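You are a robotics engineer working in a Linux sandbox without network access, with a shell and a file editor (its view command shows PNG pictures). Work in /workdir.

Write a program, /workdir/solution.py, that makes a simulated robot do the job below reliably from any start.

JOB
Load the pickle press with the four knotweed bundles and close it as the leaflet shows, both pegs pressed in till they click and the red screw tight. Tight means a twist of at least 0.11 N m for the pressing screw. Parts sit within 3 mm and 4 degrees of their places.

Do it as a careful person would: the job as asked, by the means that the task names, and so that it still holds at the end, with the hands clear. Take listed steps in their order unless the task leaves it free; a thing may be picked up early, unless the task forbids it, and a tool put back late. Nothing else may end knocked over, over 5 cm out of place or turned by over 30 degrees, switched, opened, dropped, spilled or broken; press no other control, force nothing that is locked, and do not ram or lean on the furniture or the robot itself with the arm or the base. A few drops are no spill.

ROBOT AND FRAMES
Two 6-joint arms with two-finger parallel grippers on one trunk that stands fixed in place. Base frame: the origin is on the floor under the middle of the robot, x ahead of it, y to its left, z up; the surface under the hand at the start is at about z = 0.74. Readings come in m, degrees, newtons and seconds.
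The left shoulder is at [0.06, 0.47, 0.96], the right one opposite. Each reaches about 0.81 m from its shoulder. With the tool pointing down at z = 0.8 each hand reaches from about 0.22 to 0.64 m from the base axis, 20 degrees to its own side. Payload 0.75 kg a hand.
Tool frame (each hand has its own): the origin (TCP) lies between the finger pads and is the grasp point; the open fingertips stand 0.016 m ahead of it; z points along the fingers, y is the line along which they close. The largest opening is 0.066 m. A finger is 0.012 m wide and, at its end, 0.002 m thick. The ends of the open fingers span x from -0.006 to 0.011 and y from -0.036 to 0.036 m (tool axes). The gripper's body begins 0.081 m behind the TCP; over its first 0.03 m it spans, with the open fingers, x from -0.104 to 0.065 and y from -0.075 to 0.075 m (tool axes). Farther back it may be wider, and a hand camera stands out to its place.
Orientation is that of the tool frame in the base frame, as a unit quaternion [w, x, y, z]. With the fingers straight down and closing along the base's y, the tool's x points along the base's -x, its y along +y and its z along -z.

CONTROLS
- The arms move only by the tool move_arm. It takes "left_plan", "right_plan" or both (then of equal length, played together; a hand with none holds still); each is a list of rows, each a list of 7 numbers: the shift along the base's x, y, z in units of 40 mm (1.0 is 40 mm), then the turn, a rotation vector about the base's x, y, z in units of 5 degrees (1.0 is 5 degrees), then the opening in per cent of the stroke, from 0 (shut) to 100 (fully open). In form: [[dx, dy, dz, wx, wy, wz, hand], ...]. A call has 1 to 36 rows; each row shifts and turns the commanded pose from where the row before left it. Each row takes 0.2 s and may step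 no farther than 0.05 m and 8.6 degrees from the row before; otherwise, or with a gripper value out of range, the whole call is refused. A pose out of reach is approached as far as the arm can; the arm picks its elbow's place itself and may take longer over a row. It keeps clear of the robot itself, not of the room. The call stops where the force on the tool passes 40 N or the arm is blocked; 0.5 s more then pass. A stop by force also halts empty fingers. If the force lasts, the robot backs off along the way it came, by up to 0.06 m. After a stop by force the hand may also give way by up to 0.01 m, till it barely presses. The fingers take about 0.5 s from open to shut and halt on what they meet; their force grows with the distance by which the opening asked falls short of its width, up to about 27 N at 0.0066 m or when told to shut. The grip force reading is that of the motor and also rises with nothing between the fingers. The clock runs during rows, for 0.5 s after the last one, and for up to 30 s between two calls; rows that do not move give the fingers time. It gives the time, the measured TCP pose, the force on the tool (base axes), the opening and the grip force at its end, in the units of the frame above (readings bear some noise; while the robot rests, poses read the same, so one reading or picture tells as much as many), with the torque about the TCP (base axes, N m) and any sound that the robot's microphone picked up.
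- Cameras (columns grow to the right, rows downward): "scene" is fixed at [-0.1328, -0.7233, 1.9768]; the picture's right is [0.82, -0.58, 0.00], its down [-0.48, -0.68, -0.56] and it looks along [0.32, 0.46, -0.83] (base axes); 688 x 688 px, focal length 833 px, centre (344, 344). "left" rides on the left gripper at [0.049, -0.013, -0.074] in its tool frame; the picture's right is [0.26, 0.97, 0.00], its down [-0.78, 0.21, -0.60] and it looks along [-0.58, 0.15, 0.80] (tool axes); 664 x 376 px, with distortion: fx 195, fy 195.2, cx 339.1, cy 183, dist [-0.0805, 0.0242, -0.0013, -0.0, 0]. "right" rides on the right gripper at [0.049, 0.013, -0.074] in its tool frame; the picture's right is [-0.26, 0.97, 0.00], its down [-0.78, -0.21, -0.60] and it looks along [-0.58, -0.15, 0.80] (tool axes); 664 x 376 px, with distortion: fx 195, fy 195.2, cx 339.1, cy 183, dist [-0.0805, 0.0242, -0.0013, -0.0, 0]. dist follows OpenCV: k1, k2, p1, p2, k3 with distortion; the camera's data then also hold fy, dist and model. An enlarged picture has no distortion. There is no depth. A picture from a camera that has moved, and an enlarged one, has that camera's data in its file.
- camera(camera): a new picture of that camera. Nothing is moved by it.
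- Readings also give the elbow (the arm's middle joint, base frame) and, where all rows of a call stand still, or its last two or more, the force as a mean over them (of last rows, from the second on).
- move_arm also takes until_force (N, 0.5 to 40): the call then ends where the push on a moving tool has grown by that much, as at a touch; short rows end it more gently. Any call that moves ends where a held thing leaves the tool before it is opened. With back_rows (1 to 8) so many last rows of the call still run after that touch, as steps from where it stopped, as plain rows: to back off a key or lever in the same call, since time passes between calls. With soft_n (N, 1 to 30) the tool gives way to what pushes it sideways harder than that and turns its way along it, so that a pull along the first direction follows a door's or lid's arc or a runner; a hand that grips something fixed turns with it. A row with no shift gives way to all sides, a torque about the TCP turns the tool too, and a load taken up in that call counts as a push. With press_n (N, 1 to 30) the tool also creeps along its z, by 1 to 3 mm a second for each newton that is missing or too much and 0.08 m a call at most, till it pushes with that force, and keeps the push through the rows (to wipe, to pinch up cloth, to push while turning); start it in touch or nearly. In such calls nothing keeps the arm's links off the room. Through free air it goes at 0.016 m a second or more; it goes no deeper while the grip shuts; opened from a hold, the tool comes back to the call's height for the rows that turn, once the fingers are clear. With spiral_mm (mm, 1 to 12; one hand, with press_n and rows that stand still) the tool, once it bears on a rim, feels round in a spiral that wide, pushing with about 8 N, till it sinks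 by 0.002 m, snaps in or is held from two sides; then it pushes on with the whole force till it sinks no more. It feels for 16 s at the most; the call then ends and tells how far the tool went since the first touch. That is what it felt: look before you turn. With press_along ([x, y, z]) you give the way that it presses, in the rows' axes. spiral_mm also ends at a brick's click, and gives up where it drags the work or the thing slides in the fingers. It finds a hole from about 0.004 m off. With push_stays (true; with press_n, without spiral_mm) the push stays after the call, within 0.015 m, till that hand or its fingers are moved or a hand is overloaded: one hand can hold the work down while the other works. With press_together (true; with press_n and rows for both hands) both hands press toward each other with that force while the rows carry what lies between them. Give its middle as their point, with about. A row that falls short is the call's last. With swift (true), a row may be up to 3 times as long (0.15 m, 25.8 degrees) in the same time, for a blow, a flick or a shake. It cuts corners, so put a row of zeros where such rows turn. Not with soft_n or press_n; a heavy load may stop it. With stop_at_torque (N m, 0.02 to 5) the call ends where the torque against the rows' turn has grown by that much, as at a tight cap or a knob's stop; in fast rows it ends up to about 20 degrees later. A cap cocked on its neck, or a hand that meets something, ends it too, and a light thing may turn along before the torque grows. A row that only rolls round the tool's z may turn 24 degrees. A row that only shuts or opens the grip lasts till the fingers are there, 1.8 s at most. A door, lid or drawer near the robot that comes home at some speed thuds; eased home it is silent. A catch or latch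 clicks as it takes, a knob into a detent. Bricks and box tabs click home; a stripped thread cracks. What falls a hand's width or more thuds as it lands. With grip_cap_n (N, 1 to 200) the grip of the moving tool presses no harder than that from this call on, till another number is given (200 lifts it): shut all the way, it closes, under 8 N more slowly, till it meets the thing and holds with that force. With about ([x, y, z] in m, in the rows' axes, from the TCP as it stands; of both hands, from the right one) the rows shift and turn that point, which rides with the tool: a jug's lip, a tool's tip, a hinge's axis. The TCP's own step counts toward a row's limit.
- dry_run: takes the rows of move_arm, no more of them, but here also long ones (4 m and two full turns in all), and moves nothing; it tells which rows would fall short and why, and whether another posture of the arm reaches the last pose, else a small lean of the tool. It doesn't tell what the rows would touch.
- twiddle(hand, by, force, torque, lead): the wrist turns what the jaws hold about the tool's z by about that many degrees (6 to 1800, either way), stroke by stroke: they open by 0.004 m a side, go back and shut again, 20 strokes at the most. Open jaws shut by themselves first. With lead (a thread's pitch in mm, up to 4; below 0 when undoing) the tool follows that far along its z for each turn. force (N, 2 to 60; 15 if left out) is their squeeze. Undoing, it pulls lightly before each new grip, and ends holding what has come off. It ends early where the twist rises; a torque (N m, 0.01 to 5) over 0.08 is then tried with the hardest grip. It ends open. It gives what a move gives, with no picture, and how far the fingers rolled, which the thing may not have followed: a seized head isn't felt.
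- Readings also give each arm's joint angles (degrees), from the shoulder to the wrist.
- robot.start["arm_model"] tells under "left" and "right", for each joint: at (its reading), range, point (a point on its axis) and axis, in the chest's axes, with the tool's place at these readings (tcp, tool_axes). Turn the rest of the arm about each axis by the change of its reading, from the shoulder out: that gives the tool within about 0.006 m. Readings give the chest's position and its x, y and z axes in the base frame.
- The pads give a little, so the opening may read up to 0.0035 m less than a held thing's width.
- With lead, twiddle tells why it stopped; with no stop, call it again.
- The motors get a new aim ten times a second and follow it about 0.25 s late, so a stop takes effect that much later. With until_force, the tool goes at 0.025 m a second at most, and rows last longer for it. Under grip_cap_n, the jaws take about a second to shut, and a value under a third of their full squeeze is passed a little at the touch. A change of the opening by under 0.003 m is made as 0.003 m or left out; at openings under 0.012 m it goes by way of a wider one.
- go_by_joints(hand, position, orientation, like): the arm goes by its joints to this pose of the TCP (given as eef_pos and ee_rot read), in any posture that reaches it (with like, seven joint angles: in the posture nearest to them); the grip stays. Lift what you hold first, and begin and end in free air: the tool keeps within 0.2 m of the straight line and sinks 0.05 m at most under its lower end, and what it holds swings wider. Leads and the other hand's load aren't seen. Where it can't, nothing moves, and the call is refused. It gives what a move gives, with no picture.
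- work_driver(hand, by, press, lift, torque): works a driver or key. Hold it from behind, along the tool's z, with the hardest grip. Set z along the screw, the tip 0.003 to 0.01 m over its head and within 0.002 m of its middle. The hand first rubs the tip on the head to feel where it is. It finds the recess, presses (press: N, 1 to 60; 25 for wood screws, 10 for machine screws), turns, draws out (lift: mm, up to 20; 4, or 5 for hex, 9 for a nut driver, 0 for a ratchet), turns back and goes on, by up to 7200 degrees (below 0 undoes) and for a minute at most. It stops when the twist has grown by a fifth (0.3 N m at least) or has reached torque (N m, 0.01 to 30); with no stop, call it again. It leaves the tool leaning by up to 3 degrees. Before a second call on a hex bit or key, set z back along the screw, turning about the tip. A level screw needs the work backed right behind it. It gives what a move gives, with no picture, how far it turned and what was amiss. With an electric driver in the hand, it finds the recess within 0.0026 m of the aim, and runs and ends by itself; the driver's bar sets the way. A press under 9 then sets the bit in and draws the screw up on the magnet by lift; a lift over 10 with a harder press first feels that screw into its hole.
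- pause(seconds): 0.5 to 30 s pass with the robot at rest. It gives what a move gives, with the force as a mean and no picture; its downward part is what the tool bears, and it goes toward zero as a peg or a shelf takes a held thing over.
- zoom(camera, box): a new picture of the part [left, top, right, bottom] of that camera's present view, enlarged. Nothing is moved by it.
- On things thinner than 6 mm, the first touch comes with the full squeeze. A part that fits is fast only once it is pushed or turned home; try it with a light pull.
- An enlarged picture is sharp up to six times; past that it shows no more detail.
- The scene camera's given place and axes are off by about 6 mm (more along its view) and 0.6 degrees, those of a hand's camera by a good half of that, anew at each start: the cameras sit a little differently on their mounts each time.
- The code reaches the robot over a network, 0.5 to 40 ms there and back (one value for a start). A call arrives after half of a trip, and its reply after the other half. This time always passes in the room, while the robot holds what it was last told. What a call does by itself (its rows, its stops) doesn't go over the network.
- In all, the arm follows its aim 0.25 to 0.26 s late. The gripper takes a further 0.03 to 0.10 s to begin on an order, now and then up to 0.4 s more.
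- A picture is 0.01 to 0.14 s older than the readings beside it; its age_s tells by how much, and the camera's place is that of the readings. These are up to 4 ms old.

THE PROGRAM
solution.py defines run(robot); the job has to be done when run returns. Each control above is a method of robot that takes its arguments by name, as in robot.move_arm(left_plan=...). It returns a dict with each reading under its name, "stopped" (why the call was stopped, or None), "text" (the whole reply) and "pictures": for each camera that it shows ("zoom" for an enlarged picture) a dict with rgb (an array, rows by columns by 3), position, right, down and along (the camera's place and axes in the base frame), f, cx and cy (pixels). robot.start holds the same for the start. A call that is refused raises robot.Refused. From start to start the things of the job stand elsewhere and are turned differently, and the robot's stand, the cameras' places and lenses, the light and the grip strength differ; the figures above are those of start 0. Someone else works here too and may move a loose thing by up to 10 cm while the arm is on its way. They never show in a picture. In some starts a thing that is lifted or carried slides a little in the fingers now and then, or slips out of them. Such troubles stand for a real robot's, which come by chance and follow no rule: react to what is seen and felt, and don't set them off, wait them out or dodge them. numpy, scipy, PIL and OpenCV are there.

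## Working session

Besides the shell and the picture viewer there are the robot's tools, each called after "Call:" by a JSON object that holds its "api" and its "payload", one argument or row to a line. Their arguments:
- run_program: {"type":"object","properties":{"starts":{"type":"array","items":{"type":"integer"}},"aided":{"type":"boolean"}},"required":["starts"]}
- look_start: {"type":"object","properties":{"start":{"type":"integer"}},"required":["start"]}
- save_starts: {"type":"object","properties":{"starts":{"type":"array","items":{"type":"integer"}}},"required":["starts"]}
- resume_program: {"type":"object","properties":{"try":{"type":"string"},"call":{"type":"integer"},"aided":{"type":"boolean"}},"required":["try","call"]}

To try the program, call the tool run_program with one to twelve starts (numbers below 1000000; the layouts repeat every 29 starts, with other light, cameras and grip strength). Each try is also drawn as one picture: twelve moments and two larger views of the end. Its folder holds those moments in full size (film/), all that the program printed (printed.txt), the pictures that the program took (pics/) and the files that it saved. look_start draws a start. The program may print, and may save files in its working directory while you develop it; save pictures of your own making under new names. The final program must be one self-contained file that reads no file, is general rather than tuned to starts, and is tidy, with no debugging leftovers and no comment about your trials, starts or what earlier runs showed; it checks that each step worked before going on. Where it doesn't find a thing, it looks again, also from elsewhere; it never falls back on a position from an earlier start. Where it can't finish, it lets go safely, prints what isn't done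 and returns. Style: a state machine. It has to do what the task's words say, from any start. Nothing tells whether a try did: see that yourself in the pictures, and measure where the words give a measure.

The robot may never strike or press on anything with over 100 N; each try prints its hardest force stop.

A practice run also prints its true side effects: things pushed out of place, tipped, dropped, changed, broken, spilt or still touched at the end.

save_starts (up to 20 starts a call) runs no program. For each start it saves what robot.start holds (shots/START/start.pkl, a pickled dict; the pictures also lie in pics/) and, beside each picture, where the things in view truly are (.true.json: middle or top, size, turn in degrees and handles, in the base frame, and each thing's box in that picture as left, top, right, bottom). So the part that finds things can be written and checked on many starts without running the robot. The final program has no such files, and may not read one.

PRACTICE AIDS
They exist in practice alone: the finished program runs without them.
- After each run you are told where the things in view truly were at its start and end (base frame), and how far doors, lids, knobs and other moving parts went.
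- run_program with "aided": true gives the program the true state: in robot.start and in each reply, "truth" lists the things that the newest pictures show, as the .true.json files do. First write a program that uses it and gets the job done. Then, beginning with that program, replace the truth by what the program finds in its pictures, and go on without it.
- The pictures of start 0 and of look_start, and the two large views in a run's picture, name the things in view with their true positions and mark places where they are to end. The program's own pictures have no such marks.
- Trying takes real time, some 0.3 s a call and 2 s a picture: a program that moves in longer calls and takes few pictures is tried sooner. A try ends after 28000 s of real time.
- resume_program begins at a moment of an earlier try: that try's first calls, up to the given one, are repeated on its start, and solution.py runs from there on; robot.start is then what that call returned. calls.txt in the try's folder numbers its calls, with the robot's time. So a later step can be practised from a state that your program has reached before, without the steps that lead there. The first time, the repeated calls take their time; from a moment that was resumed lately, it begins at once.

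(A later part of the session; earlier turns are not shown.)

```bash
cd /workdir; cat src/g_planner.py
```

```text
# ---------------------------------------------------------------- grasps and ways

DOWN = spin(Y, 180)


class Grasp:
    """A way to hold a shape: the tool's pose in the shape's frame, the width held and the opening to come with.

    The fingers pinch at spot (mm), back mm from their tips. They start out pointing down on the resting shape
    and closing along y; yaw turns them, roll tips them sideways and lean swings them about their closing line.
    snap is the roll that is added as the shape turns its faces to the closing fingers.
    freed is the opening with which to let go, if less than that to come with.
    cost tells how ill the grasp suits fitting the thing into the press.
    """

    def __init__(self, spot, back, width, opening, yaw=0, lean=0, roll=0, snap=0, freed=np.inf, cost=0.0,
                 rest=np.eye(4)):
        def tool(rolled):
            return (pose(rest[:3, :3].T) @ shift(*spot) @ spin(UP, yaw) @ DOWN @ spin(X, rolled) @ spin(Y, lean)
                    @ shift(-2.6, 0, back - 16))

        self.tool, self.snap = tool(roll), tool(roll) @ inverse(tool(roll + snap))
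        self.width, self.opening, self.cost = width * MM, opening * MM, cost
        self.freed = min(freed, opening) * MM
        self.yaw, self.lean, self.roll = yaw, lean, roll

    def narrowed(self):
        """This grasp for tight places: less wide open and less deep."""
        other = copy(self)
        other.tool, other.opening = backed(self.tool, 1.5), min(self.opening, self.width + 4.5 * MM)
        other.freed = min(self.freed, other.opening)
        return other


def flat_grasps(spot, back, width, opening, yaws):
    return [Grasp(spot, back, width, opening, yaw, lean) for yaw in yaws for lean in range(-45, 46, 9)]


def knob_grasps(height, width):
    """On a round knob. With the fingers closing lengthwise the camera sees both ends of the tub."""
    return [Grasp((0, 0, height), 6, width, width + 18, yaw, lean, cost=1.5 * np.cos(np.radians(yaw)) ** 2)
            for yaw in range(0, 360, 30) for lean in range(-45, 46, 9)]


def bundle_grasps(back, play):
    """Across the middle, tipped sideways onto the flats; or upright, in the middle or off it."""
    grasps = []
    for yaw in (90, -90):
        for lean in range(-48, 49, 8):
            grasps += [Grasp((0, 0, 0), back, 27.3, 27.3 + play, yaw, lean, 23 * side, 6 * side, freed=31.5)
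                       for side in (-1, 1)]
            grasps += [Grasp((0, y, 0), max(back + 1, 3), 29, 29 + 1.5 * play, yaw, lean, freed=34, cost=abs(y) / 30)
                       for y in (-30, 0, 30)]
    return grasps


def lying_grasps(spot, back, width, opening, yaw, leans=range(-48, 49, 8), rolls=(0,), fitting=False):
    """On a lying peg or screw, both ways round. One for fitting leans over the head and has the camera on the stem."""
    return [Grasp(spot, back, width, opening, yaw + flip, lean * way, roll, rest=PEG.rest,
                  cost=((lean - 38) / 20) ** 2 if fitting and way == 1 and lean >= 16 else np.inf)
            for flip, way in ((0, 1), (180, -1)) for lean in leans for roll in rolls]


GRASPS = {
    TUB: [grasp for y in (-52, 52) for grasp in flat_grasps((0, y, 58), 12, 4, 26, (0, 180))],
    GRID: flat_grasps((0, 0, 19), 8, 12, 32, (90, -90)),
    PLATE: knob_grasps(14.5, 28),
    LID: knob_grasps(19.5, 38),
    BUNDLE: bundle_grasps(4, 8),
    PEG: (lying_grasps((0, -1.5, 0), 4, 20, 33, -90, rolls=(-18, 0, 18), fitting=True)
          + lying_grasps((0, 7.9, 0), 4, 30.8, 43, 0)
          + lying_grasps((0, 16, 0), 3.5, 8.9, 19, -90, range(-48, 1, 8))),
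    SCREW: (lying_grasps((0, -0.6, 0), 5, 56, 66, -90, fitting=True)
            + lying_grasps((0, 15.3, 0), 5, 48.6, 62, 0)
            + lying_grasps((0, 24, 0), 5, 14.4, 27, -90, range(-48, 17, 8))
            + lying_grasps((21.5, -0.6, 0), 5, 15.8, 29, 0, range(0, 49, 8))
            + lying_grasps((-21.5, -0.6, 0), 5, 15.8, 29, 180, range(0, 49, 8))),
}
BAY_GRASPS = bundle_grasps(0, 4.5)
HAND_POINTS = np.vstack([lattice(piece, 22 * MM) for piece in HAND_BODY])
BODY_MARGIN = 5 * MM


@lru_cache(maxsize=64)
def finger_points(opening):
    pieces = [piece.reshape(2, 2, 2, 3).swapaxes(0, 2) for piece in fingers(opening, (0, 24))]
    coarse = [piece.reshape(2, 2, 2, 3) for piece in fingers(opening, (24, 56))] + finger_roots(opening)
    return np.vstack([lattice(piece, 6 * MM) for piece in pieces] + [lattice(piece, 12 * MM) for piece in coarse])


def stalk_distance(at, points):
    """Distance from points to a bundle."""
    local = apply(inverse(at), points.reshape(-1, 3)).reshape(points.shape)
    across = np.max([abs(local[..., 0] * np.cos(a) + local[..., 2] * np.sin(a))
                     for a in np.radians((30, 90, 150))], axis=0)
    return np.maximum(np.maximum(across - 13.7 * MM, norm(local[..., ::2]) - 15 * MM), abs(local[..., 1]) - 45 * MM)


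class Room:
    """What the hands have to keep clear of: the table and some shapes at their poses."""

    def __init__(self, obstacles):
        self.obstacles = obstacles

    def distance(self, points):
        """The least distance of each set of points (the last but one axis) from anything."""
        nearest = points[..., 2] - TABLE
        for shape, at in self.obstacles:
            close = norm(points - at[:3, 3]) < shape.radius + 0.04
            if close.any():
                found = (stalk_distance(at, points[close]) if shape is BUNDLE
                         else box_distance(at, shape.boxes, points[close]))
                nearest[close] = np.minimum(nearest[close], found)
        return nearest.min(-1)

    def leeway(self, points):
        """The least distance of each set of points from anything but the boards' decks, as seen from above."""
        corner, cell = np.array([-0.2, -1.0]), 2 * MM
        plan = np.ones((1000, 700), np.uint8)
        for shape, at in self.obstacles:
            for piece in shape.blocks[shape in BOARDS:]:
                cv2.fillConvexPoly(plan, cv2.convexHull(np.int32((apply(at, piece)[:, :2] - corner) / cell)), 0)
        x, y = np.moveaxis(np.int32((points[..., :2] - corner) / cell), -1, 0)
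        return cell * cv2.distanceTransform(plan, cv2.DIST_L2, 5)[y, x].min(-1)

    def clearance(self, tools, opening, load=np.zeros((0, 3))):
        """The least gap at each of some tool poses; load holds the points of a held thing in the tool frame."""
        points = np.vstack([finger_points(opening), load])
        gaps = np.minimum(self.distance(apply(tools, points)), self.distance(apply(tools, HAND_POINTS)) - BODY_MARGIN)
        for shape, at in self.obstacles:
            close = (gaps < 15 * MM) & (norm(tools[:, :3, 3] - at[:3, 3]) < shape.radius + 0.04)
            if shape in (TUB, GRID) and close.any():
                brims = (apply(at, shape.brims) - tools[close, None, :3, 3]) @ tools[close, :3, :3]
                gaps[close] = np.minimum(gaps[close], finger_distance(brims, opening).min(1))
        return gaps


def backed(tools, mm):
    return tools @ shift(z=-mm)


def raised(tools, mm):
    return moved(tools, UP * mm * MM)


def strain(hand, tools, lift=30):
    """How awkward some tool poses and the ways to them are for an arm; infinite where it cannot do them."""
    postures = hand.arm.postures(hand.as_read(np.stack([tools, backed(tools, 45), raised(tools, lift)])))
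    slack = hand.arm.slack(postures).min(0)
    swing = np.nan_to_num(np.ptp(postures, axis=0).max(-1), nan=99)
    bend = np.nan_to_num(postures[..., 2].min(0))
    cost = (3 * np.exp(-np.maximum(slack, 0) / 8) + 8 * np.exp(-bend / 18)
            + (angle_between(tools[..., :3, 2], -UP) / 45) ** 2)
    return np.where((slack > 0) & (swing < 45), cost, np.inf)


def crowding(gaps):
    return np.where(gaps > -1.5 * MM, 2 * np.exp(-np.maximum(gaps, -2 * MM) / (2.5 * MM)), np.inf)


def pick_cost(room, tool, grasp):
    return crowding(room.clearance(np.array([backed(tool, mm) for mm in (0, 10, 25)]), grasp.opening).min())


def place_cost(room, tool, grasp):
    held = room.clearance(np.array([raised(tool, mm) for mm in (0, 15, 35)]), grasp.width)
    freed = room.clearance(np.array([backed(tool, mm) for mm in (0, 12, 30)]), grasp.freed)
    return 2.5 * crowding(min(held.min(), freed.min()))


class Plan:
    """One hand takes a thing with a grasp and puts it at one of some goals, given by its index."""

    def __init__(self, hand, grasp, choice, cost):
        self.hand, self.grasp, self.choice, self.cost = hand, grasp, choice, cost


def cheapest(bounds, extra, limit=400):
    """The index with the least sum of a cheap bound and a dear extra cost, and that sum."""
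    best, least = None, np.inf
    for flat in np.argsort(bounds, axis=None)[:limit]:
        index = np.unravel_index(flat, bounds.shape)
        if not bounds[index] < least - 0.1:
            break
        cost = bounds[index] + extra(*index)
        if cost < least:
            best, least = index, cost
    return best, least


class Planner:
    """Weighs the ways to move a shape about a room. Tables of costs have a row per hand and a column per grasp."""

    def __init__(self, room, hands, grasps):
        self.room, self.hands, self.grasps = room, hands, grasps
        self.tools = np.array([grasp.tool for grasp in grasps])
        self.misfits = np.array([grasp.cost for grasp in grasps])

    def strains(self, poses, lift=30):
        return np.array([strain(hand, poses[..., None, :, :] @ self.tools, lift) for hand in self.hands])

    def pick_cost(self, at, g):
        return pick_cost(self.room, at @ self.tools[g], self.grasps[g])

    def place_cost(self, at, g):
        return place_cost(self.room, at @ self.tools[g], self.grasps[g])

    def takes(self, thing):
        """The costs of taking a thing from where it lies; grasps like those that missed it cost more."""
        costs = self.strains(thing.pose)
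        for g in np.flatnonzero(np.isfinite(costs).any(0)):
            costs[:, g] += self.pick_cost(thing.pose, g)
        for hand, grasp in thing.misses:
            apart = np.array([gap(grasp.tool, tool) for tool in self.tools]) / [15 * MM, 25]
            costs[self.hands.index(hand)] += 0.5 + 2.5 * np.exp(-norm(apart) ** 2)
        return costs

    def puts(self, goals, lift, surcharges):
        """The least costs of putting it at one of the goals, and which goal that is."""
        bounds = self.strains(goals, lift) + self.misfits + np.reshape(surcharges, (-1, 1))
        costs = np.full((len(self.hands), len(self.grasps)), np.inf)
        choices = np.zeros(costs.shape, int)
        crowded = lru_cache(maxsize=None)(lambda goal, g: self.place_cost(goals[goal], g))
        for h, g in np.ndindex(costs.shape):
            index, costs[h, g] = cheapest(bounds[h, :, g], lambda goal: crowded(goal, g))
            choices[h, g] = index[0] if index else 0
        return costs, choices

    def direct(self, takes, puts):
        costs = takes + puts[0]
        h, g = np.unravel_index(costs.argmin(), costs.shape)
        return Plan(self.hands[h], self.grasps[g], puts[1][h, g], costs[h, g])

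    def relay(self, takes, puts, stages, stranded):
        """The plan to set the shape down at a stage from which it goes on best, or else at the least stranded cost."""
        strains, legs = self.strains(stages), {}
        bounds = (strains + takes[:, None]).min((0, 2)) + np.minimum((strains + puts[0][:, None]).min((0, 2)), stranded)

        def excess(s):
            legs[s], first = cheapest(strains[:, s] + takes, lambda _, g: self.place_cost(stages[s], g), 12)
            second = cheapest(strains[:, s] + puts[0], lambda _, g: self.pick_cost(stages[s], g), 12)[1]
            return first + min(second, stranded[s]) - bounds[s]

        index, cost = cheapest(bounds, excess, 60)
        if index is None:
            return Plan(None, None, None, np.inf)
        h, g = legs[index[0]]
        return Plan(self.hands[h], self.grasps[g], index[0], cost)


def free_way(room, hand, target):
    """Postures that lead a hand to a target pose clear of everything, as low as that allows."""
    arm, load = hand.arm, hand.load_points()
    start, goal = arm.goal, arm.postures(hand.as_read(target))
    if arm.slack(goal) < -5:
        raise Setback(f"the {arm.side} arm cannot reach there")
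    ends = arm.poses(np.array([start, goal]))
    opening = max(arm.width, arm.opening)
    gaps = room.clearance(np.array([hand.true(end) for end in ends]), opening, load)
    inward = unit((arm.shoulder - ends[:, :3, 3]) * [1, 1, 0])
    detours = [(lift, pull) for lift in (0, 0.025, 0.05, 0.09, 0.15) for pull in (0, 0.06, 0.14, -0.05)]
    narrow = []
    for lift, pull in [(None, 0), *detours]:
        corners = [start, goal]
        if lift is not None:
            rise = ends[:, 2, 3].max() + lift - ends[:, 2, 3]
            corners[1:1] = arm.postures(moved(ends, rise[:, None] * UP + pull * inward))
            if arm.slack(np.array(corners[1:3])).min() < -5:
                continue
        path = np.vstack([np.linspace(a, b, int((abs(b - a) * [3, 3, 2, 1, 1, 0.7]).max() / 7) + 2)
                          for a, b in zip(corners, corners[1:])])
        tools = arm.poses(path)
        needed = (gaps - 2 * MM + 0.25 * norm(tools[:, None, :3, 3] - ends[:, :3, 3])).min(1)
        needed = np.minimum(needed, 30 * MM if hand.load else 20 * MM)
        found = room.clearance(np.array([hand.true(tool) for tool in tools]), opening, load)
        if (found >= needed).all():
            return corners[1:]
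        if (found >= np.minimum(needed, np.clip(gaps.min() - 2 * MM, 4 * MM, 10 * MM))).all():
            narrow.append((np.maximum(needed - found, 0).sum(), corners[1:]))
    if not narrow:
        raise Setback(f"the {arm.side} hand has no free way")
    return min(narrow, key=lambda way: way[0])[1]
```

```bash
cd /workdir; cat src/e_map.py src/f_eyes.py
```

```text
# ---------------------------------------------------------------- cameras and the map of the table

class Thing:
    """Something on the table. Its pose is relative to its carrier (a hand or another thing) if it has one."""

    def __init__(self, name, shape):
        self.name, self.shape = name, shape
        self.carrier, self.local = None, None
        self.last_seen, self.misses = None, []

    @property
    def pose(self):
        return self.local if self.carrier is None else self.carrier.pose @ self.local

    @property
    def known(self):
        return self.local is not None and (self.carrier is None or self.carrier.known)

    @property
    def root(self):
        """The hand or loose thing with which it moves."""
        return self if self.carrier is None else getattr(self.carrier, "root", self.carrier)


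class Camera:
    """A camera whose readings are off by `local`: a turn about, and a shift of, the frame that it rides on."""

    known, carrier = True, None

    def __init__(self, robot, name, read):
        self.robot, self.name, self.read = robot, name, read
        self.lens = robot.start["pictures"][name]
        self.size = np.array(self.lens["rgb"].shape[1::-1])
        self.mount = inverse(read) @ camera_pose(self.lens)
        self.local = np.eye(4)

    def true(self, read):
        return pose(self.local[:3, :3] @ read[:3, :3], read[:3, 3] + self.local[:3, 3])

    def as_read(self, poses):
        out = moved(poses, -self.local[:3, 3])
        out[..., :3, :3] = self.local[:3, :3].T @ out[..., :3, :3]
        return out

    @property
    def pose(self):
        return self.true(self.read)

    def drift(self):
        """Covariance by which its error may have changed since this was last asked."""
        return np.zeros((6, 6))

    def track(self, place):
        """Take in the place that a picture gives for the camera."""

    def box_around(self, points):
        """The part of the plain picture that shows these points, or None."""
        seen = apply(inverse(self.pose @ self.mount), points)
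        rays = seen[:, :2] / np.maximum(seen[:, 2:], 0.01)
        square = np.minimum((rays ** 2).sum(1, keepdims=True), 3.0)
        first, second = self.lens.get("dist", (0, 0))[:2]
        pixels = rays * (1 + first * square + second * square ** 2) * self.lens["f"] + (self.lens["cx"], self.lens["cy"])
        low, high = np.clip(pixels.min(0) - 3, 0, self.size), np.clip(pixels.max(0) + 3, 0, self.size)
        if (high - low).min() < 6:
            return None
        half = np.maximum(high - low, self.size / 6) / 2
        middle = np.clip((low + high) / 2, half, self.size - half)
        return np.r_[middle - half, middle + half]

    def view(self, box=None):
        box = np.r_[0, 0, self.size] if box is None else box
        picture = self.robot.zoom(camera=self.name, box=[int(round(side)) for side in box])["pictures"]["zoom"]
        self.track(camera_pose(picture))
        return View.of(picture, self.pose @ self.mount)

    def wide_view(self):
        """The whole view at twice the plain picture's sharpness, pieced together from its quarters."""
        half = self.size // 2
        quarters = [self.view(np.r_[half * (i, j), half * (i + 1, j + 1)]) for j in (0, 1) for i in (0, 1)]
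        whole = self.view()
        focal, centre, size = 2 * whole.focal, 2 * whole.centre + 0.5, 2 * whole.size
        rgb = cv2.resize(whole.rgb, size, interpolation=cv2.INTER_CUBIC)
        for part in quarters:
            scale = focal / part.focal
            placing = np.column_stack([scale * np.eye(2), centre - scale * part.centre])
            cv2.warpAffine(part.rgb, placing, size, rgb, cv2.INTER_LINEAR, cv2.BORDER_TRANSPARENT)
        return View(rgb, focal, centre, whole.camera)

    def mask(self, view, held=False):
        """Hide from a view what the robot itself covers."""


class Hand(Camera):
    """An arm's gripper with its camera. Its pose is that of the tool."""

    def __init__(self, robot, side):
        self.arm = Arm(robot, side)
        super().__init__(robot, side, self.arm.tool)
        self.load, self.grasp = None, None
        self.last_posture = self.arm.posture
        self.pictured_reply, self.read_mount = None, None

    @property
    def read(self):
        return self.arm.tool

    @read.setter
    def read(self, tool):
        self.arm.tool, self.arm.posture = tool, self.arm.postures(tool)

    def track(self, place):
        """The arm creeps at rest; follow that from the first picture after its last move."""
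        if self.pictured_reply is not self.arm.reply:
            self.pictured_reply, self.read_mount = self.arm.reply, inverse(self.read) @ place
        self.read = place @ inverse(self.read_mount)

    def drift(self):
        change = np.nan_to_num(norm((self.arm.posture - self.last_posture) * [1, 1, 1, 1, 1, 0.4]))
        self.last_posture = self.arm.posture
        return spread(min(0.07 * change, 6.0), min(0.016 * change, 1.4))

    def load_points(self):
        """Points on what it holds, in the tool frame."""
        return apply(self.load.local, self.load.shape.skin) if self.load else np.zeros((0, 3))

    def obstacles(self, tool):
        """The shapes and poses of the hand and its arm when the tool is at a pose."""
        elbow, wrist = self.arm.joints(self.arm.postures(self.as_read(tool)))
        ends = (wrist, self.arm.shoulder) if np.isfinite(elbow).all() else ()
        return [(hand_shape(self.arm.width), tool)] + [(LIMB, pose(align(X, elbow - end), end)) for end in ends]

    def burden(self, tool):
        return [(self.load.shape, tool @ self.load.local)] if self.load else []

    def mask(self, view, held=False):
        view.hide(fingers(self.arm.width, margin=0.7) + finger_roots(self.arm.width), self.pose)
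        if self.load and not held:
            shape = self.load.shape
            view.hide([grown(piece, min(0.025 * shape.radius, 2 * MM)) for piece in shape.solids], self.load.pose)

    def calibrate(self):
        """Find where the camera really sits on the hand from the outline of the fingers."""
        tool, doubt, worst = np.eye(4), spread(3.5, 0.35), 1.0
        for opening in (Arm.OPEN, 0.03):
            width = self.arm.grip(opening)
            tips = Shape(-WHITE, fingers(width, (0, 30)))
            view = self.view(self.box_around(apply(self.pose, block(20, 500 * width + 20, (-14, 24)))))
            view.camera = self.mount
            heights = [shift(z=z) for z in range(-9, 10)]
            guess = Sweep(view, tips, 0.7 * MM, 0.1).peaks(heights, (X, Y), 10 * MM, points=90)[0][1]
            guess = guess if opening == Arm.OPEN else tool
            view.hide(fingers(width, (29, 64), 1.5), guess)
            fit = Fit(view, tips, tool, doubt, guess)
            tool, doubt, worst = fit.pose, fit.covariance, min(worst, fit.match)
        self.mount = inverse(tool) @ self.mount
        return worst > 0.65


class Map:
    """Keeps the things' poses and the cameras' errors in step with one another (a Kalman filter).

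    Each has six numbers in the state: the twist by which its local pose may be off, in its carrier's axes.
    """

    def __init__(self, cameras, things):
        self.slots = {item: slice(6 * i, 6 * i + 6) for i, item in enumerate([*cameras, *things])}
        self.covariance = np.zeros((6 * len(self.slots),) * 2)
        for camera in cameras:
            self.loosen(camera, spread(6, 3.5) if isinstance(camera, Hand) else spread(9, 0.7))

    @staticmethod
    def _axes(carrier):
        return np.eye(6) if carrier is None else np.kron(np.eye(2), carrier.pose[:3, :3])

    def loosen(self, item, covariance):
        axes = self._axes(item.carrier)
        self.covariance[self.slots[item], self.slots[item]] += axes.T @ covariance @ axes

    def _riding(self, item, point):
        """How the state moves a frame at point that is fixed to item."""
        rows = np.zeros((6, len(self.covariance)))
        while item is not None:
            lever = np.eye(6)
            lever[:3, 3:] = np.cross(np.eye(3), point - item.pose[:3, 3]).T
            rows[:, self.slots[item]] = lever @ self._axes(item.carrier)
            item = item.carrier
        return rows

    def enter(self, thing, at, covariance, beside=None, carrier=None):
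        """Put a thing on the map, loose or with a carrier; beside names what its pose was reckoned from."""
        slot = self.slots[thing]
        rows = self._axes(carrier).T @ (self._riding(beside, at[:3, 3]) - self._riding(carrier, at[:3, 3]))
        shared = rows @ self.covariance
        own = shared @ rows.T
        self.covariance[slot], self.covariance[:, slot] = shared, shared.T
        self.covariance[slot, slot] = own
        thing.carrier, thing.local = carrier, at if carrier is None else inverse(carrier.pose) @ at
        self.loosen(thing, covariance)

    @staticmethod
    def forget(thing):
        thing.last_seen, thing.carrier, thing.local = thing.pose, None, None

    def height_doubt(self, camera):
        """What a camera's error adds to the covariance of a guess that a thing lies flat at some height."""
        self.loosen(camera, camera.drift())
        own = self.covariance[self.slots[camera], self.slots[camera]]
        return np.diag(np.diag(own) * [0, 0, 2, 1, 1, 0])

    def doubt(self, camera, thing):
        """Covariance of a thing's pose as seen from a camera, and the rows that give it."""
        for item in (camera, thing.root):
            if isinstance(item, Hand):
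                self.loosen(item, item.drift())
        point = thing.pose[:3, 3]
        rows = self._riding(thing, point) - self._riding(camera, point)
        ray = point - (camera.pose @ camera.mount)[:3, 3]
        ragged = thing.shape.ragged
        flaws = spread(0.15 + 1.0 * norm(ray), 0.3 + ragged * np.array([45, 45, 5]), pose(align(UP, ray)))
        flaws[:3, :3] += np.outer(ray, ray) * (0.003 + 0.4 * MM / thing.shape.radius + ragged) ** 2
        return rows @ self.covariance @ rows.T + flaws, rows

    def absorb(self, fit, prior, rows):
        gain = self.covariance @ rows.T @ np.linalg.inv(prior)
        self._correct(gain @ fit.twist, gain @ (prior - fit.covariance) @ gain.T)

    def touch(self, thing, height):
        """Take in that a thing was felt to be at a height."""
        shared = self.covariance @ self._riding(thing, thing.pose[:3, 3])[2]
        gain = shared / (self._riding(thing, thing.pose[:3, 3])[2] @ shared + MM ** 2)
        self._correct(gain * (height - thing.pose[2, 3]), np.outer(gain, shared))

    def _correct(self, change, learnt):
        self.covariance -= learnt
        self.covariance = (self.covariance + self.covariance.T) / 2
        for item, slot in self.slots.items():
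            if item.local is not None:
                item.local = nudged(item.local, change[slot])


# ---------------------------------------------------------------- finding things

WORK_AREA = np.array([[0.16, -0.68], [0.9, 0.72]])
LEAST_MARKED = {TUB: 0.6, GRID: 0.7, PLATE: 0.45, LID: 0.6, BUNDLE: 0.45}


class Eyes:
    """Takes pictures of things and keeps the map up to date."""

    def __init__(self, cameras, things):
        self.cameras, self.things = cameras, things
        self.map = Map(cameras, things)

    def support(self, points):
        """Height of the table or board under each point."""
        heights = np.full(len(points), TABLE)
        for board in self.things:
            if board.shape in BOARDS and board.known:
                over = (abs(apply(inverse(board.pose), points)[:, :2]) < board.shape.boxes[0, 1, :2]).all(1)
                heights[over] = BOARD_TOP
        return heights

    def resting(self, shape, at, level=True):
        """The pose of a thing that lies about there, and the covariance of that guess."""
        heights = np.array([TABLE])
        if shape not in (*BOARDS, LEAFLET):
            heights = self.support(apply(at, grown(shape.points, 3 * MM)))
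        at = moved(at, UP * (heights.mean() + shape.rest[2, 3] - at[2, 3]))
        lean = 6 if shape.radius < 0.06 else 2.5
        if level and np.ptp(heights) == 0:
            return at, spread((60, 60, 0.6), (0.4, 0.4, 30)) + spread(0, (0, 0, 7 * (shape is SCREW)), at)
        return at, spread((60, 60, 5), (lean, lean, 30))

    def _clear(self, camera, view, thing):
        """Mark in a view what may stand in front of a thing."""
        camera.mask(view, held=thing.carrier is camera)
        view.blockers = [(other.pose, other.shape.opaque) for other in self.things
                         if other.known and other is not thing and other.shape not in BOARDS
                         and other.carrier is not camera]
        view.blockers += [(at, shape.boxes) for shape, at in self._robot_parts(camera)]
        return view

    def _robot_parts(self, camera):
        """The shapes and poses of the parts of the robot that may come between a camera and the table."""
        return [(ROBOT_BODY, np.eye(4))] + [part for hand in self.cameras if isinstance(hand, Hand) and hand is not camera
                                            for part in hand.obstacles(hand.pose)]

    def picture(self, camera, thing, poses, margin):
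        """A close view that shows a thing at any of some poses and a margin (m) round it, or None."""
        points = apply(np.array(poses), thing.shape.bounds).reshape(-1, 1, 3)
        box = camera.box_around((points + margin * np.array([X, -X, Y, -Y])).reshape(-1, 3))
        if box is None:
            return None
        view = camera.view(box)
        distance = norm(poses[0][:3, 3] - view.camera[:3, 3])
        return self._clear(camera, view.coarser(distance / thing.shape.grain), thing)

    @staticmethod
    def seek(view, shape, poses, span, axes=(X, Y)):
        """The pose that suits a view best, among some poses shifted by up to span along two axes."""
        distance = norm(poses[0][:3, 3] - view.camera[:3, 3])
        step = max(span / 12, 2 * distance / view.focal)
        return Sweep(view, shape.guises[0], step, distance).peaks(poses, axes, span)[0][1]

    def scatter(self, view, shape, expected, prior):
        """A few poses that suit a view, out of many that are spread over a prior."""
        ray = unit(expected[:3, 3] - view.camera[:3, 3])
        twists = np.random.default_rng(0).multivariate_normal(np.zeros(6), 2 * prior, (3, 16))
        twists[..., :3] = (twists[..., :3] @ ray)[..., None] * ray
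        span = np.clip(3 * np.sqrt(np.linalg.eigvalsh(prior[:3, :3])[-1]), 6 * MM, 0.04)
        return [self.seek(view, shape, [nudged(expected, twist) for twist in group], span, align(UP, ray).T[:2])
                for group in twists]

    def measure(self, camera, thing, expected, prior, span, swing):
        """Fit a thing in a close picture, seeking it within span (m) and swing (degrees) on the level."""
        shape = thing.shape
        count = int(np.radians(swing) * shape.radius / max(span / 6, 2 * MM))
        poses = [turned(expected, UP, angle) for angle in np.linspace(-swing, swing, 2 * count + 3)[1:-1]]
        view = self.picture(camera, thing, poses, max(span + 2 * MM, 8 * MM + 0.15 * shape.radius))
        return view and Fit.best(view, shape, expected, prior, (None, self.seek(view, shape, poses, span)))

    @staticmethod
    def convincing(fit, shape):
        return fit is not None and fit.merit() >= shape.fair - 0.23 and fit.shown >= 0.06 and fit.surprise < 6

    def _astray(self, view, thing, prior):
        """How far a thing may have slid or tipped unnoticed, and where a view suggests that it is then."""
        shape, at = thing.shape, thing.pose
        if isinstance(thing.carrier, Hand):
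            tool, swivel = thing.carrier.pose, shape in (PLATE, LID)
            pinch, slide = tool @ shift(2.6, 0, 10), 4 + 0.1 * norm(thing.local[:3, 3]) / MM
            poses = [pinch @ spin(Y, pitch) @ inverse(pinch) @ at @ spin(UP, yaw)
                     for pitch in range(-18, 19, 6) for yaw in (range(-20, 21, 5) if swivel else [0])]
            return (spread((slide, 0.6, slide), (1.5, 8, 1.5), tool) + spread(0, (0, 0, 8 * swivel), at),
                    [self.seek(view, shape, group, 9 * MM, tool[:3, ::2].T[:2]) for group in (poses, [at])])
        if thing.carrier and shape is SCREW:
            return spread(3, (3, 3, 40)), [self.seek(view, shape, [turned(at, UP, yaw) for yaw in range(-90, 90, 6)], 8 * MM)]
        doubt = spread((4, 4, 5), (4, 4, 4))
        return doubt, self.scatter(view, shape, at, prior + doubt)

    def observe(self, camera, thing):
        """Look for a thing where the map has it, and correct the map. Tells whether it is there."""
        shape = thing.shape
        for _ in range(2):
            prior, rows = self.map.doubt(camera, thing)
            span = np.clip(3 * np.sqrt(np.linalg.eigvalsh(prior[:2, :2])[-1]), 3 * MM, 0.05)
            swing = np.clip(3 * np.degrees(np.sqrt(prior[5, 5])), 1, 25)
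            fit = self.measure(camera, thing, thing.pose, prior, span, swing)
            if fit is None:
                return False
            if fit.match < shape.fair and thing.carrier is not camera:
                guesses = self.scatter(fit.view, shape, thing.pose, prior)
                fit = max(fit, Fit.best(fit.view, shape, thing.pose, prior, guesses), key=Fit.merit)
            if fit.match < shape.fair or fit.surprise > 3.5:
                doubt, guesses = self._astray(fit.view, thing, prior)
                other = Fit.best(fit.view, shape, thing.pose, prior + doubt, [fit.pose, *guesses])
                gain = other.merit() - fit.merit() + 0.1 * (fit.surprise > 3.5)
                seated = isinstance(thing.carrier, Thing) and shape in (GRID, PLATE)
                if gain > 0.4 * (1 - shape.fair) + 0.03 + 0.07 * seated and other.match > shape.fair - 0.1:
                    self.map.loosen(thing, doubt)
                    fit, prior = other, prior + doubt
            if not self.convincing(fit, shape):
                return False
            self.map.absorb(fit, prior, rows)
            if span < 0.4 * shape.radius:
                break
        return True

    def pinpoint(self, hand, thing, point):
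        """Bring a hand's camera into step with the part of a thing round a point. Tells whether that is there."""
        box = hand.box_around(point + block(24, 24, 12))
        if box is None:
            return False
        view = hand.view(box)
        ray = point - view.camera[:3, 3]
        view = self._clear(hand, view.coarser(norm(ray) / (0.17 * MM)), thing)
        self.map.loosen(hand, spread((1.2, 1.2, 0.2), 0, pose(align(UP, ray))))
        prior, rows = self.map.doubt(hand, thing)
        fit = Fit(view, thing.shape, thing.pose, prior)
        if fit.match > 0.6:
            self.map.absorb(fit, prior, rows)
        return fit.match > 0.6

    def shares(self, hand, tools, thing, at, blockers=()):
        """How much of a thing's outline at a pose a hand would see from each of some tool poses."""
        focal = hand.lens["f"] / 2.1
        view = View(np.zeros((*hand.size[::-1] // 2, 3), np.uint8), focal, hand.size / 4, hand.pose @ hand.mount)
        self._clear(hand, view, thing)
        view.blockers += [(place, shape.opaque) for shape, place in blockers]
        shares = []
        for tool in tools:
            view.camera = tool @ hand.mount
            shown, whole = (len(view.outline(thing.shape, at, 3, whole)[0]) for whole in (False, True))
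            shares.append(min(shown / max(whole, 1), 0.92))
        return np.array(shares)

    def candidates(self, view, shape, area):
        """Likely poses (score, pose) of a shape lying within an area, the best first."""
        eye = view.camera[:3, 3]
        cell = np.clip(0.3 * (eye[2] - TABLE), 0.06, 0.36)
        step = max(2 * MM, shape.radius / (36 if shape is TUB else 22))
        yaws = np.arange(0, shape.period, min(np.degrees(2 * step / shape.radius), 12))
        counts = np.ceil((area[1] - area[0]) / cell).astype(int)
        half = (area[1] - area[0]) / counts / 2
        sweeps, found, clutter = {}, [], 0.8 * (shape is PEG)
        for index in np.ndindex(*counts):
            middle = np.r_[area[0] + (2 * np.array(index) + 1) * half, TABLE + 4 * MM]
            seen = apply(inverse(view.camera), middle)
            if seen[2] < 0.04 or not view.inside(view.pixels(seen), -cell * view.focal / seen[2] / 2):
                continue
            band = round(2 * np.log2(seen[2]))
            if band not in sweeps:
                sweeps[band] = Sweep(view, shape, step, 2 ** (band / 2))
            poses = [moved(spin(UP, yaw) @ shape.rest, middle) for yaw in yaws]
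            found += sweeps[band].peaks(poses, (X, Y), half.max(), 6, 24 if shape.radius < 0.06 else 48, clutter)
        return sorted((peak for peak in found if peak[0] > 0.28 - 0.13 * clutter), key=lambda peak: -peak[0])

    def _taken(self, shape, at):
        """Whether a pose lies off the table or where something else is known to be."""
        boards, border = shape in BOARDS, min(0.7 * shape.radius, 0.12)
        if (at[:2, 3] < WORK_AREA[0] + border).any() or (at[:2, 3] > WORK_AREA[1] - border).any():
            return True
        return any(box_distance(other.pose, other.shape.boxes, at[:3, 3]) < (60 if boards else 2) * MM
                   for other in self.things if other.known and (other.shape in BOARDS) == boards)

    def examine(self, camera, thing, at):
        """Take a close look at a candidate. Tells how much better than fair it suits, the fit, and if it lies level."""
        shape = thing.shape
        expected, prior = self.resting(shape, at)
        fit = self.measure(camera, thing, expected, prior + self.map.height_doubt(camera),
                           8 * MM + 0.13 * shape.radius, 20 if shape.radius < 0.06 else 4)
        if fit is None:
            return -np.inf, None, True
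        options = [(fit, True)]
        for level, flip in [(False, 0)] + [(True, 180)] * (shape is PRESS_BOARD):
            guess = turned(fit.pose, UP, flip)
            expected, prior = self.resting(shape, guess, level)
            options.append((Fit.best(fit.view, shape, expected, prior + self.map.height_doubt(camera), [guess]), level))
        return max(((fit.match - shape.fair - 0.5 * max(0.8 - fit.shown, 0) - 0.07 * (not level) - (fit.surprise > 6)
                     - 0.6 * max(LEAST_MARKED.get(shape, 0) - fit.marked, 0), fit, level) for fit, level in options),
                   key=lambda verdict: verdict[0])

    def adopt(self, camera, thing, fit, level):
        """Put a thing on the map where a fit has it."""
        shape, found = thing.shape, fit.pose
        if shape.period == 180 and thing.last_seen is not None and found[:3, 0] @ thing.last_seen[:3, 0] < 0:
            found = found @ spin(UP, 180)
        flat = moved(spin(UP, yaw_of(found)) @ shape.rest, found[:3, 3])
        self.map.enter(thing, *self.resting(shape, flat, level))
        prior, rows = self.map.doubt(camera, thing)
        self.map.absorb(Fit.best(fit.view, shape, thing.pose, prior, [found]), prior, rows)

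    def search(self, camera, things, area, leniency=0.1):
        """Look over an area for things whose places are not known. Tells whether all were found."""
        view = camera.wide_view()
        camera.mask(view)
        for shape, at in self._robot_parts(camera):
            view.hide(shape.solids, at)
        for shape in dict.fromkeys(thing.shape for thing in things):
            missing = [thing for thing in things if thing.shape is shape and not thing.known]
            for other in self.things:
                if missing and other.known and other.shape not in BOARDS:
                    view.hide(other.shape.solids if other.shape in (LEAFLET, BUNDLE) else other.shape.blocks, other.pose)
            tried, doubtful = [], []
            for _, at in self.candidates(view, shape, area) if missing else []:
                if self._taken(shape, at) or any(norm(at[:3, 3] - spot) < 0.015 for spot in tried):
                    continue
                tried.append(at[:3, 3])
                quality, fit, level = self.examine(camera, missing[0], at)
                if quality > 0.04 and not self._taken(shape, fit.pose):
                    self.adopt(camera, missing.pop(0), fit, level)
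                elif quality > -leniency:
                    doubtful.append((quality, fit, level))
                if not missing or len(tried) >= (9 if shape.radius < 0.06 else 6):
                    break
            for _, fit, level in sorted(doubtful, key=lambda verdict: -verdict[0]):
                if missing and not self._taken(shape, fit.pose):
                    self.adopt(camera, missing.pop(0), fit, level)
        return all(thing.known for thing in things)
```

```bash
cd /workdir; cat src/d_arm.py; cat dev/x12.py; cat dev/t18.py
```

```text
# ---------------------------------------------------------------- arms

class Setback(Exception):
    """A step did not go as planned."""


class Slide(Setback):
    """A held thing has moved in the fingers, so that its way has to be planned anew."""


class Arm:
    """One arm. Postures are (waist, upper arm's rise, elbow bend, forearm roll, wrist pitch, wrist roll) in degrees.

    All poses here are in terms of the arm's readings. Its joints stick, so each is aimed past its
    goal by the band of its friction, on the side towards which it moves.
    """

    UPPER_ARM, FOREARM, HAND = 0.3059, 0.300, 0.1997
    OPEN = 0.066
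    LOWEST = np.array([-170, 14, 22, -165, 14, -170])
    HIGHEST = np.array([170, 170, 158, 165, 120, 170])
    BANDS = np.array([0.15, 0.65, 0.35, 0.15, 0.2, 0.2])
    LEAST_TRAVEL = np.array([0.35, 0.5, 0.5, 0.5, 0.5, 0.5])
    STIFFNESS = np.radians([103, 270, 225, 43, 115, 10])  # N m for each degree that a joint trails its aim

    def __init__(self, robot, side):
        self.robot, self.side = robot, side
        self.shoulder = np.add(robot.start["chest position"], robot.start["arm_model"][side]["point"][1])
        self.trim, self.heard = np.zeros(6), ""
        self.note(robot.start)
        self.opening, self.trouble = self.width, None
        self._restart()

    def postures(self, poses):
        """Postures for tool poses; not a number where a pose is out of reach."""
        across, along = poses[..., :3, 0], poses[..., :3, 2]
        wrist = poses[..., :3, 3] - self.HAND * along - self.shoulder
        reach, upper, fore = norm(wrist), self.UPPER_ARM, self.FOREARM
        with np.errstate(invalid="ignore"):
            rise = np.arcsin(wrist[..., 2] / reach)
            up = rise + np.arccos((reach ** 2 + upper ** 2 - fore ** 2) / (2 * reach * upper))
            down = rise - np.arccos((reach ** 2 + fore ** 2 - upper ** 2) / (2 * reach * fore))
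        waist = np.arctan2(wrist[..., 1], wrist[..., 0])
        ahead, left, above = self._forearm_axes(waist, down)
        roll = np.arctan2((along * left).sum(-1), -(along * above).sum(-1))
        pitch = np.arccos(np.clip((along * ahead).sum(-1), -1, 1))
        hinge = np.cos(roll)[..., None] * left + np.sin(roll)[..., None] * above
        twist = np.arctan2((across * hinge).sum(-1), -(across * np.cross(along, hinge)).sum(-1))
        return np.degrees(np.stack([waist, up, up - down, roll, pitch, twist], -1))

    @staticmethod
    def _forearm_axes(waist, rise):
        ahead = np.stack([np.cos(rise) * np.cos(waist), np.cos(rise) * np.sin(waist), np.sin(rise)], -1)
        left = np.stack([-np.sin(waist), np.cos(waist), 0 * waist], -1)
        return ahead, left, np.cross(ahead, left)

    def joints(self, postures):
        """Places of the elbow and the wrist."""
        waist, up, bend = np.moveaxis(np.radians(postures)[..., :3], -1, 0)
        elbow = self.shoulder + self.UPPER_ARM * self._forearm_axes(waist, up)[0]
        return elbow, elbow + self.FOREARM * self._forearm_axes(waist, up - bend)[0]

    def poses(self, postures):
        waist, up, bend, roll, pitch, twist = np.moveaxis(np.radians(postures), -1, 0)
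        ahead, left, above = self._forearm_axes(waist, up - bend)
        roll, pitch, twist = roll[..., None], pitch[..., None], twist[..., None]
        hinge = np.cos(roll) * left + np.sin(roll) * above
        along = np.cos(pitch) * ahead + np.sin(pitch) * np.cross(hinge, ahead)
        across = np.sin(twist) * hinge - np.cos(twist) * np.cross(along, hinge)
        out = np.zeros(np.shape(waist) + (4, 4))
        out[..., :3, :] = np.stack([across, np.cross(along, across), along,
                                    self.joints(postures)[1] + self.HAND * along], -1)
        out[..., 3, 3] = 1
        return out

    def slack(self, postures):
        """Degrees left to the nearest joint limit; negative where a posture is not to be had."""
        return np.nan_to_num(np.minimum(postures - self.LOWEST, self.HIGHEST - postures).min(-1), nan=-99)

    def note(self, reply):
        w, x, y, z = reply[self.side + "_ee_rot"]
        self.tool = pose(Rotation.from_quat([x, y, z, w]).as_matrix(), reply[self.side + "_eef_pos"])
        self.posture = self.postures(self.tool)
        self.width = reply[self.side + "_width"]
        self.force = np.array(reply[self.side + "_ft_force"])
        self.moment = np.array(reply[self.side + "_moment"])
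        self.heard += str(reply.get("heard") or "")
        self.reply = reply

    def _restart(self):
        self.commanded, self.aim, self.goal = self.tool, self.posture, self.posture
        self.sides = np.zeros(6)

    def resync(self):
        """Make the present pose the one asked for, after the robot has changed that by itself."""
        self._restart()
        turned_by = np.roll(Rotation.from_matrix(self.tool[:3, :3]).as_quat(), 1)
        with suppress(self.robot.Refused):
            self.note(self.robot.go_by_joints(hand=self.side, position=self.tool[:3, 3].tolist(),
                                              orientation=turned_by.tolist(),
                                              like=self.reply[self.side + "_joint angles"]))

    def _row(self, target):
        """The row from the commanded pose to target, in the steps to which the robot rounds."""
        step = twist_to(self.commanded, target)
        metres, degrees = np.round(step[:3], 4), np.round(np.degrees(step[3:]), 1)
        self.commanded = nudged(self.commanded, np.r_[metres, np.radians(degrees)])
        return [*(metres / 0.04).tolist(), *(degrees / 5).tolist(),
                float(np.clip(100 * self.opening / self.OPEN, 0, 100))]

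    def _play(self, rows, **guards):
        for first in range(0, len(rows), 36):
            self.note(self.robot.move_arm(**{self.side + "_plan": rows[first:first + 36]}, **guards))
            self.trouble = self.reply["stopped"] or ("out of reach" if "out of reach" in self.reply["text"] else None)
            if self.trouble or "press_n" in guards:
                self.resync()
            if self.trouble:
                return False
        return True

    def follow(self, path, pace=0.03, **guards):
        """Go through postures, at most pace metres a row. Tells whether it got through unstopped."""
        aims = [self.aim]
        for posture in path:
            self.sides = np.where(abs(posture - self.goal) > 0.03, np.sign(posture - self.goal), self.sides)
            self.goal = np.array(posture)
            aim = self.goal + self.trim + self.sides * self.BANDS
            between = self.poses(np.linspace(aims[-1], aim, 9))
            distance, angle = 8 * np.max([gap(a, b) for a, b in zip(between, between[1:])], axis=0)
            count = int(max(distance / pace, angle / 6, abs(aim - aims[-1]).max() / 8)) + 1
            aims += list(np.linspace(aims[-1], aim, count + 1)[1:])
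        self.aim = aims[-1]
        return self._play([self._row(target) for target in self.poses(np.array(aims[1:]))], **guards)

    def straight(self, start, target, step=0.015):
        """Postures along a straight line, slowing down towards its end."""
        distance, angle = gap(start, target)
        count = int(max(distance / step, angle / 4)) + 1
        shares = np.r_[np.arange(1, count), count - np.array([0.5, 0.2, 0.05, 0, 0])] / count
        path = self.postures(np.array([blend(start, target, share) for share in shares]))
        if self.slack(path).min() < -5:
            raise Setback(f"the {self.side} arm cannot follow the way")
        return list(path)

    def line(self, target, **guards):
        return self.follow(self.straight(self.poses(self.goal), target), **guards)

    def stroke(self, start, target, **guards):
        """Go to start and from there straight to target, with every joint freed from where it stuck."""
        way = self.postures(start) - self.postures(target)
        wind_up = np.where(way < -0.05, -1, 1) * np.maximum(self.LEAST_TRAVEL - abs(way), 0)
        lead_in = self.straight(self.poses(self.goal), start)[:-5] + [self.postures(start) + wind_up] * 2
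        return self.follow(lead_in + self.straight(start, target), **guards)

    def settle(self, start, target, within=0.7 * MM, tries=5):
        """Repeat a stroke through free air, trimming its aim till the readings agree with the target."""
        untrimmed = self.trim
        for attempt in range(tries):
            if not self.stroke(start, target):
                return False
            if attempt and norm(self.lag()) > 4 * MM:
                self.trim, self.trouble = untrimmed, "something is in its way"
                return False
            if norm(self.lag() * [1, 1, 0.5]) < within and gap(self.tool, target)[1] < 1:
                break
            self.trim = np.clip(self.trim + (self.goal - self.posture) * (0.6 if attempt else 1.0), -3, 3)
        return True

    def push(self, at, forces):
        """Bear on what the tool touches at a pose with some forces (N) in turn."""
        posture = self.postures(at)
        levers = (self.poses(posture + 0.1 * np.eye(6))[:, :3, 3] - at[:3, 3]) / np.radians(0.1)
        return self.follow(np.repeat(posture + forces @ levers.T / self.STIFFNESS, 2, 0))

    def feel(self, way, force, radius):
        """Press along a way, feeling round in a spiral (radius in mm) for a place to sink in."""
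        self._play([self._row(self.commanded)] * 2, press_n=force, spiral_mm=radius, press_along=way.tolist())

    def twist(self, axis, degrees, advance, torque):
        """Turn about and advance (m) along an axis, given as a pose, in one go. Tells whether the torque was met."""
        start = inverse(axis) @ self.commanded
        shares = np.linspace(0, 1, int(np.ceil(degrees / 5)) + 1)[1:]
        self._play([self._row(axis @ moved(spin(UP, share * degrees), share * advance * UP) @ start)
                    for share in shares], stop_at_torque=torque)
        self.resync()
        if self.trouble and "torque" not in self.trouble:
            raise Setback(f"the {self.side} arm was held back: {self.trouble}")
        return bool(self.trouble)

    def lag(self):
        """How far the tool is held back from the pose last asked for."""
        return self.poses(self.goal)[:3, 3] - self.tool[:3, 3]

    def grip(self, opening):
        self.opening = min(opening, self.OPEN)
        self._play([self._row(self.commanded)] * 2)
        return self.width
def run(robot): dev_run(robot,until=State.LID)
import sys; sys.path.insert(0,'/workdir/dev'); import os; os.chdir('/tmp')
from sol import *
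import glob,time
for f in ['051_start8/ck_BUNDLES_147','051_start3/ck_BUNDLES_96','051_start3/ck_BUNDLES_256','051_start3/ck_BUNDLES_320','051_start10/ck_BUNDLES_200']:
    job,_=restore(None,'/workdir/runs/'+f+'.pkl'); seat=job.vacant(BUNDLE_SEATS,job.bundles)[0]
    t=time.time(); P=Planner(job.room(),job.hands,GRASPS[BUNDLE]); c,ch=P.puts(job.tub.pose@seat.poses,83,seat.surcharges)
    out=[]
    for i in np.argsort(c,None)[:5]:
        h,g=np.unravel_index(i,c.shape); G=P.grasps[g]; T=job.tub.pose@seat.poses[ch[h,g]]@G.tool
        out.append('h%d %d/%d/%d y%.0f z%.0f c%.1f gap%.1f'%(h,G.yaw,G.lean,G.roll,G.tool[1,3]*1e3,seat.poses[ch[h,g]][2,3]*1e3-21.7,c[h,g],1e3*P.room.clearance(T[None],G.freed)[0]))
    builtins.print(f,seat.at[0,3],'%.1fs'%(time.time()-t),np.isfinite(c).sum(),out)
```

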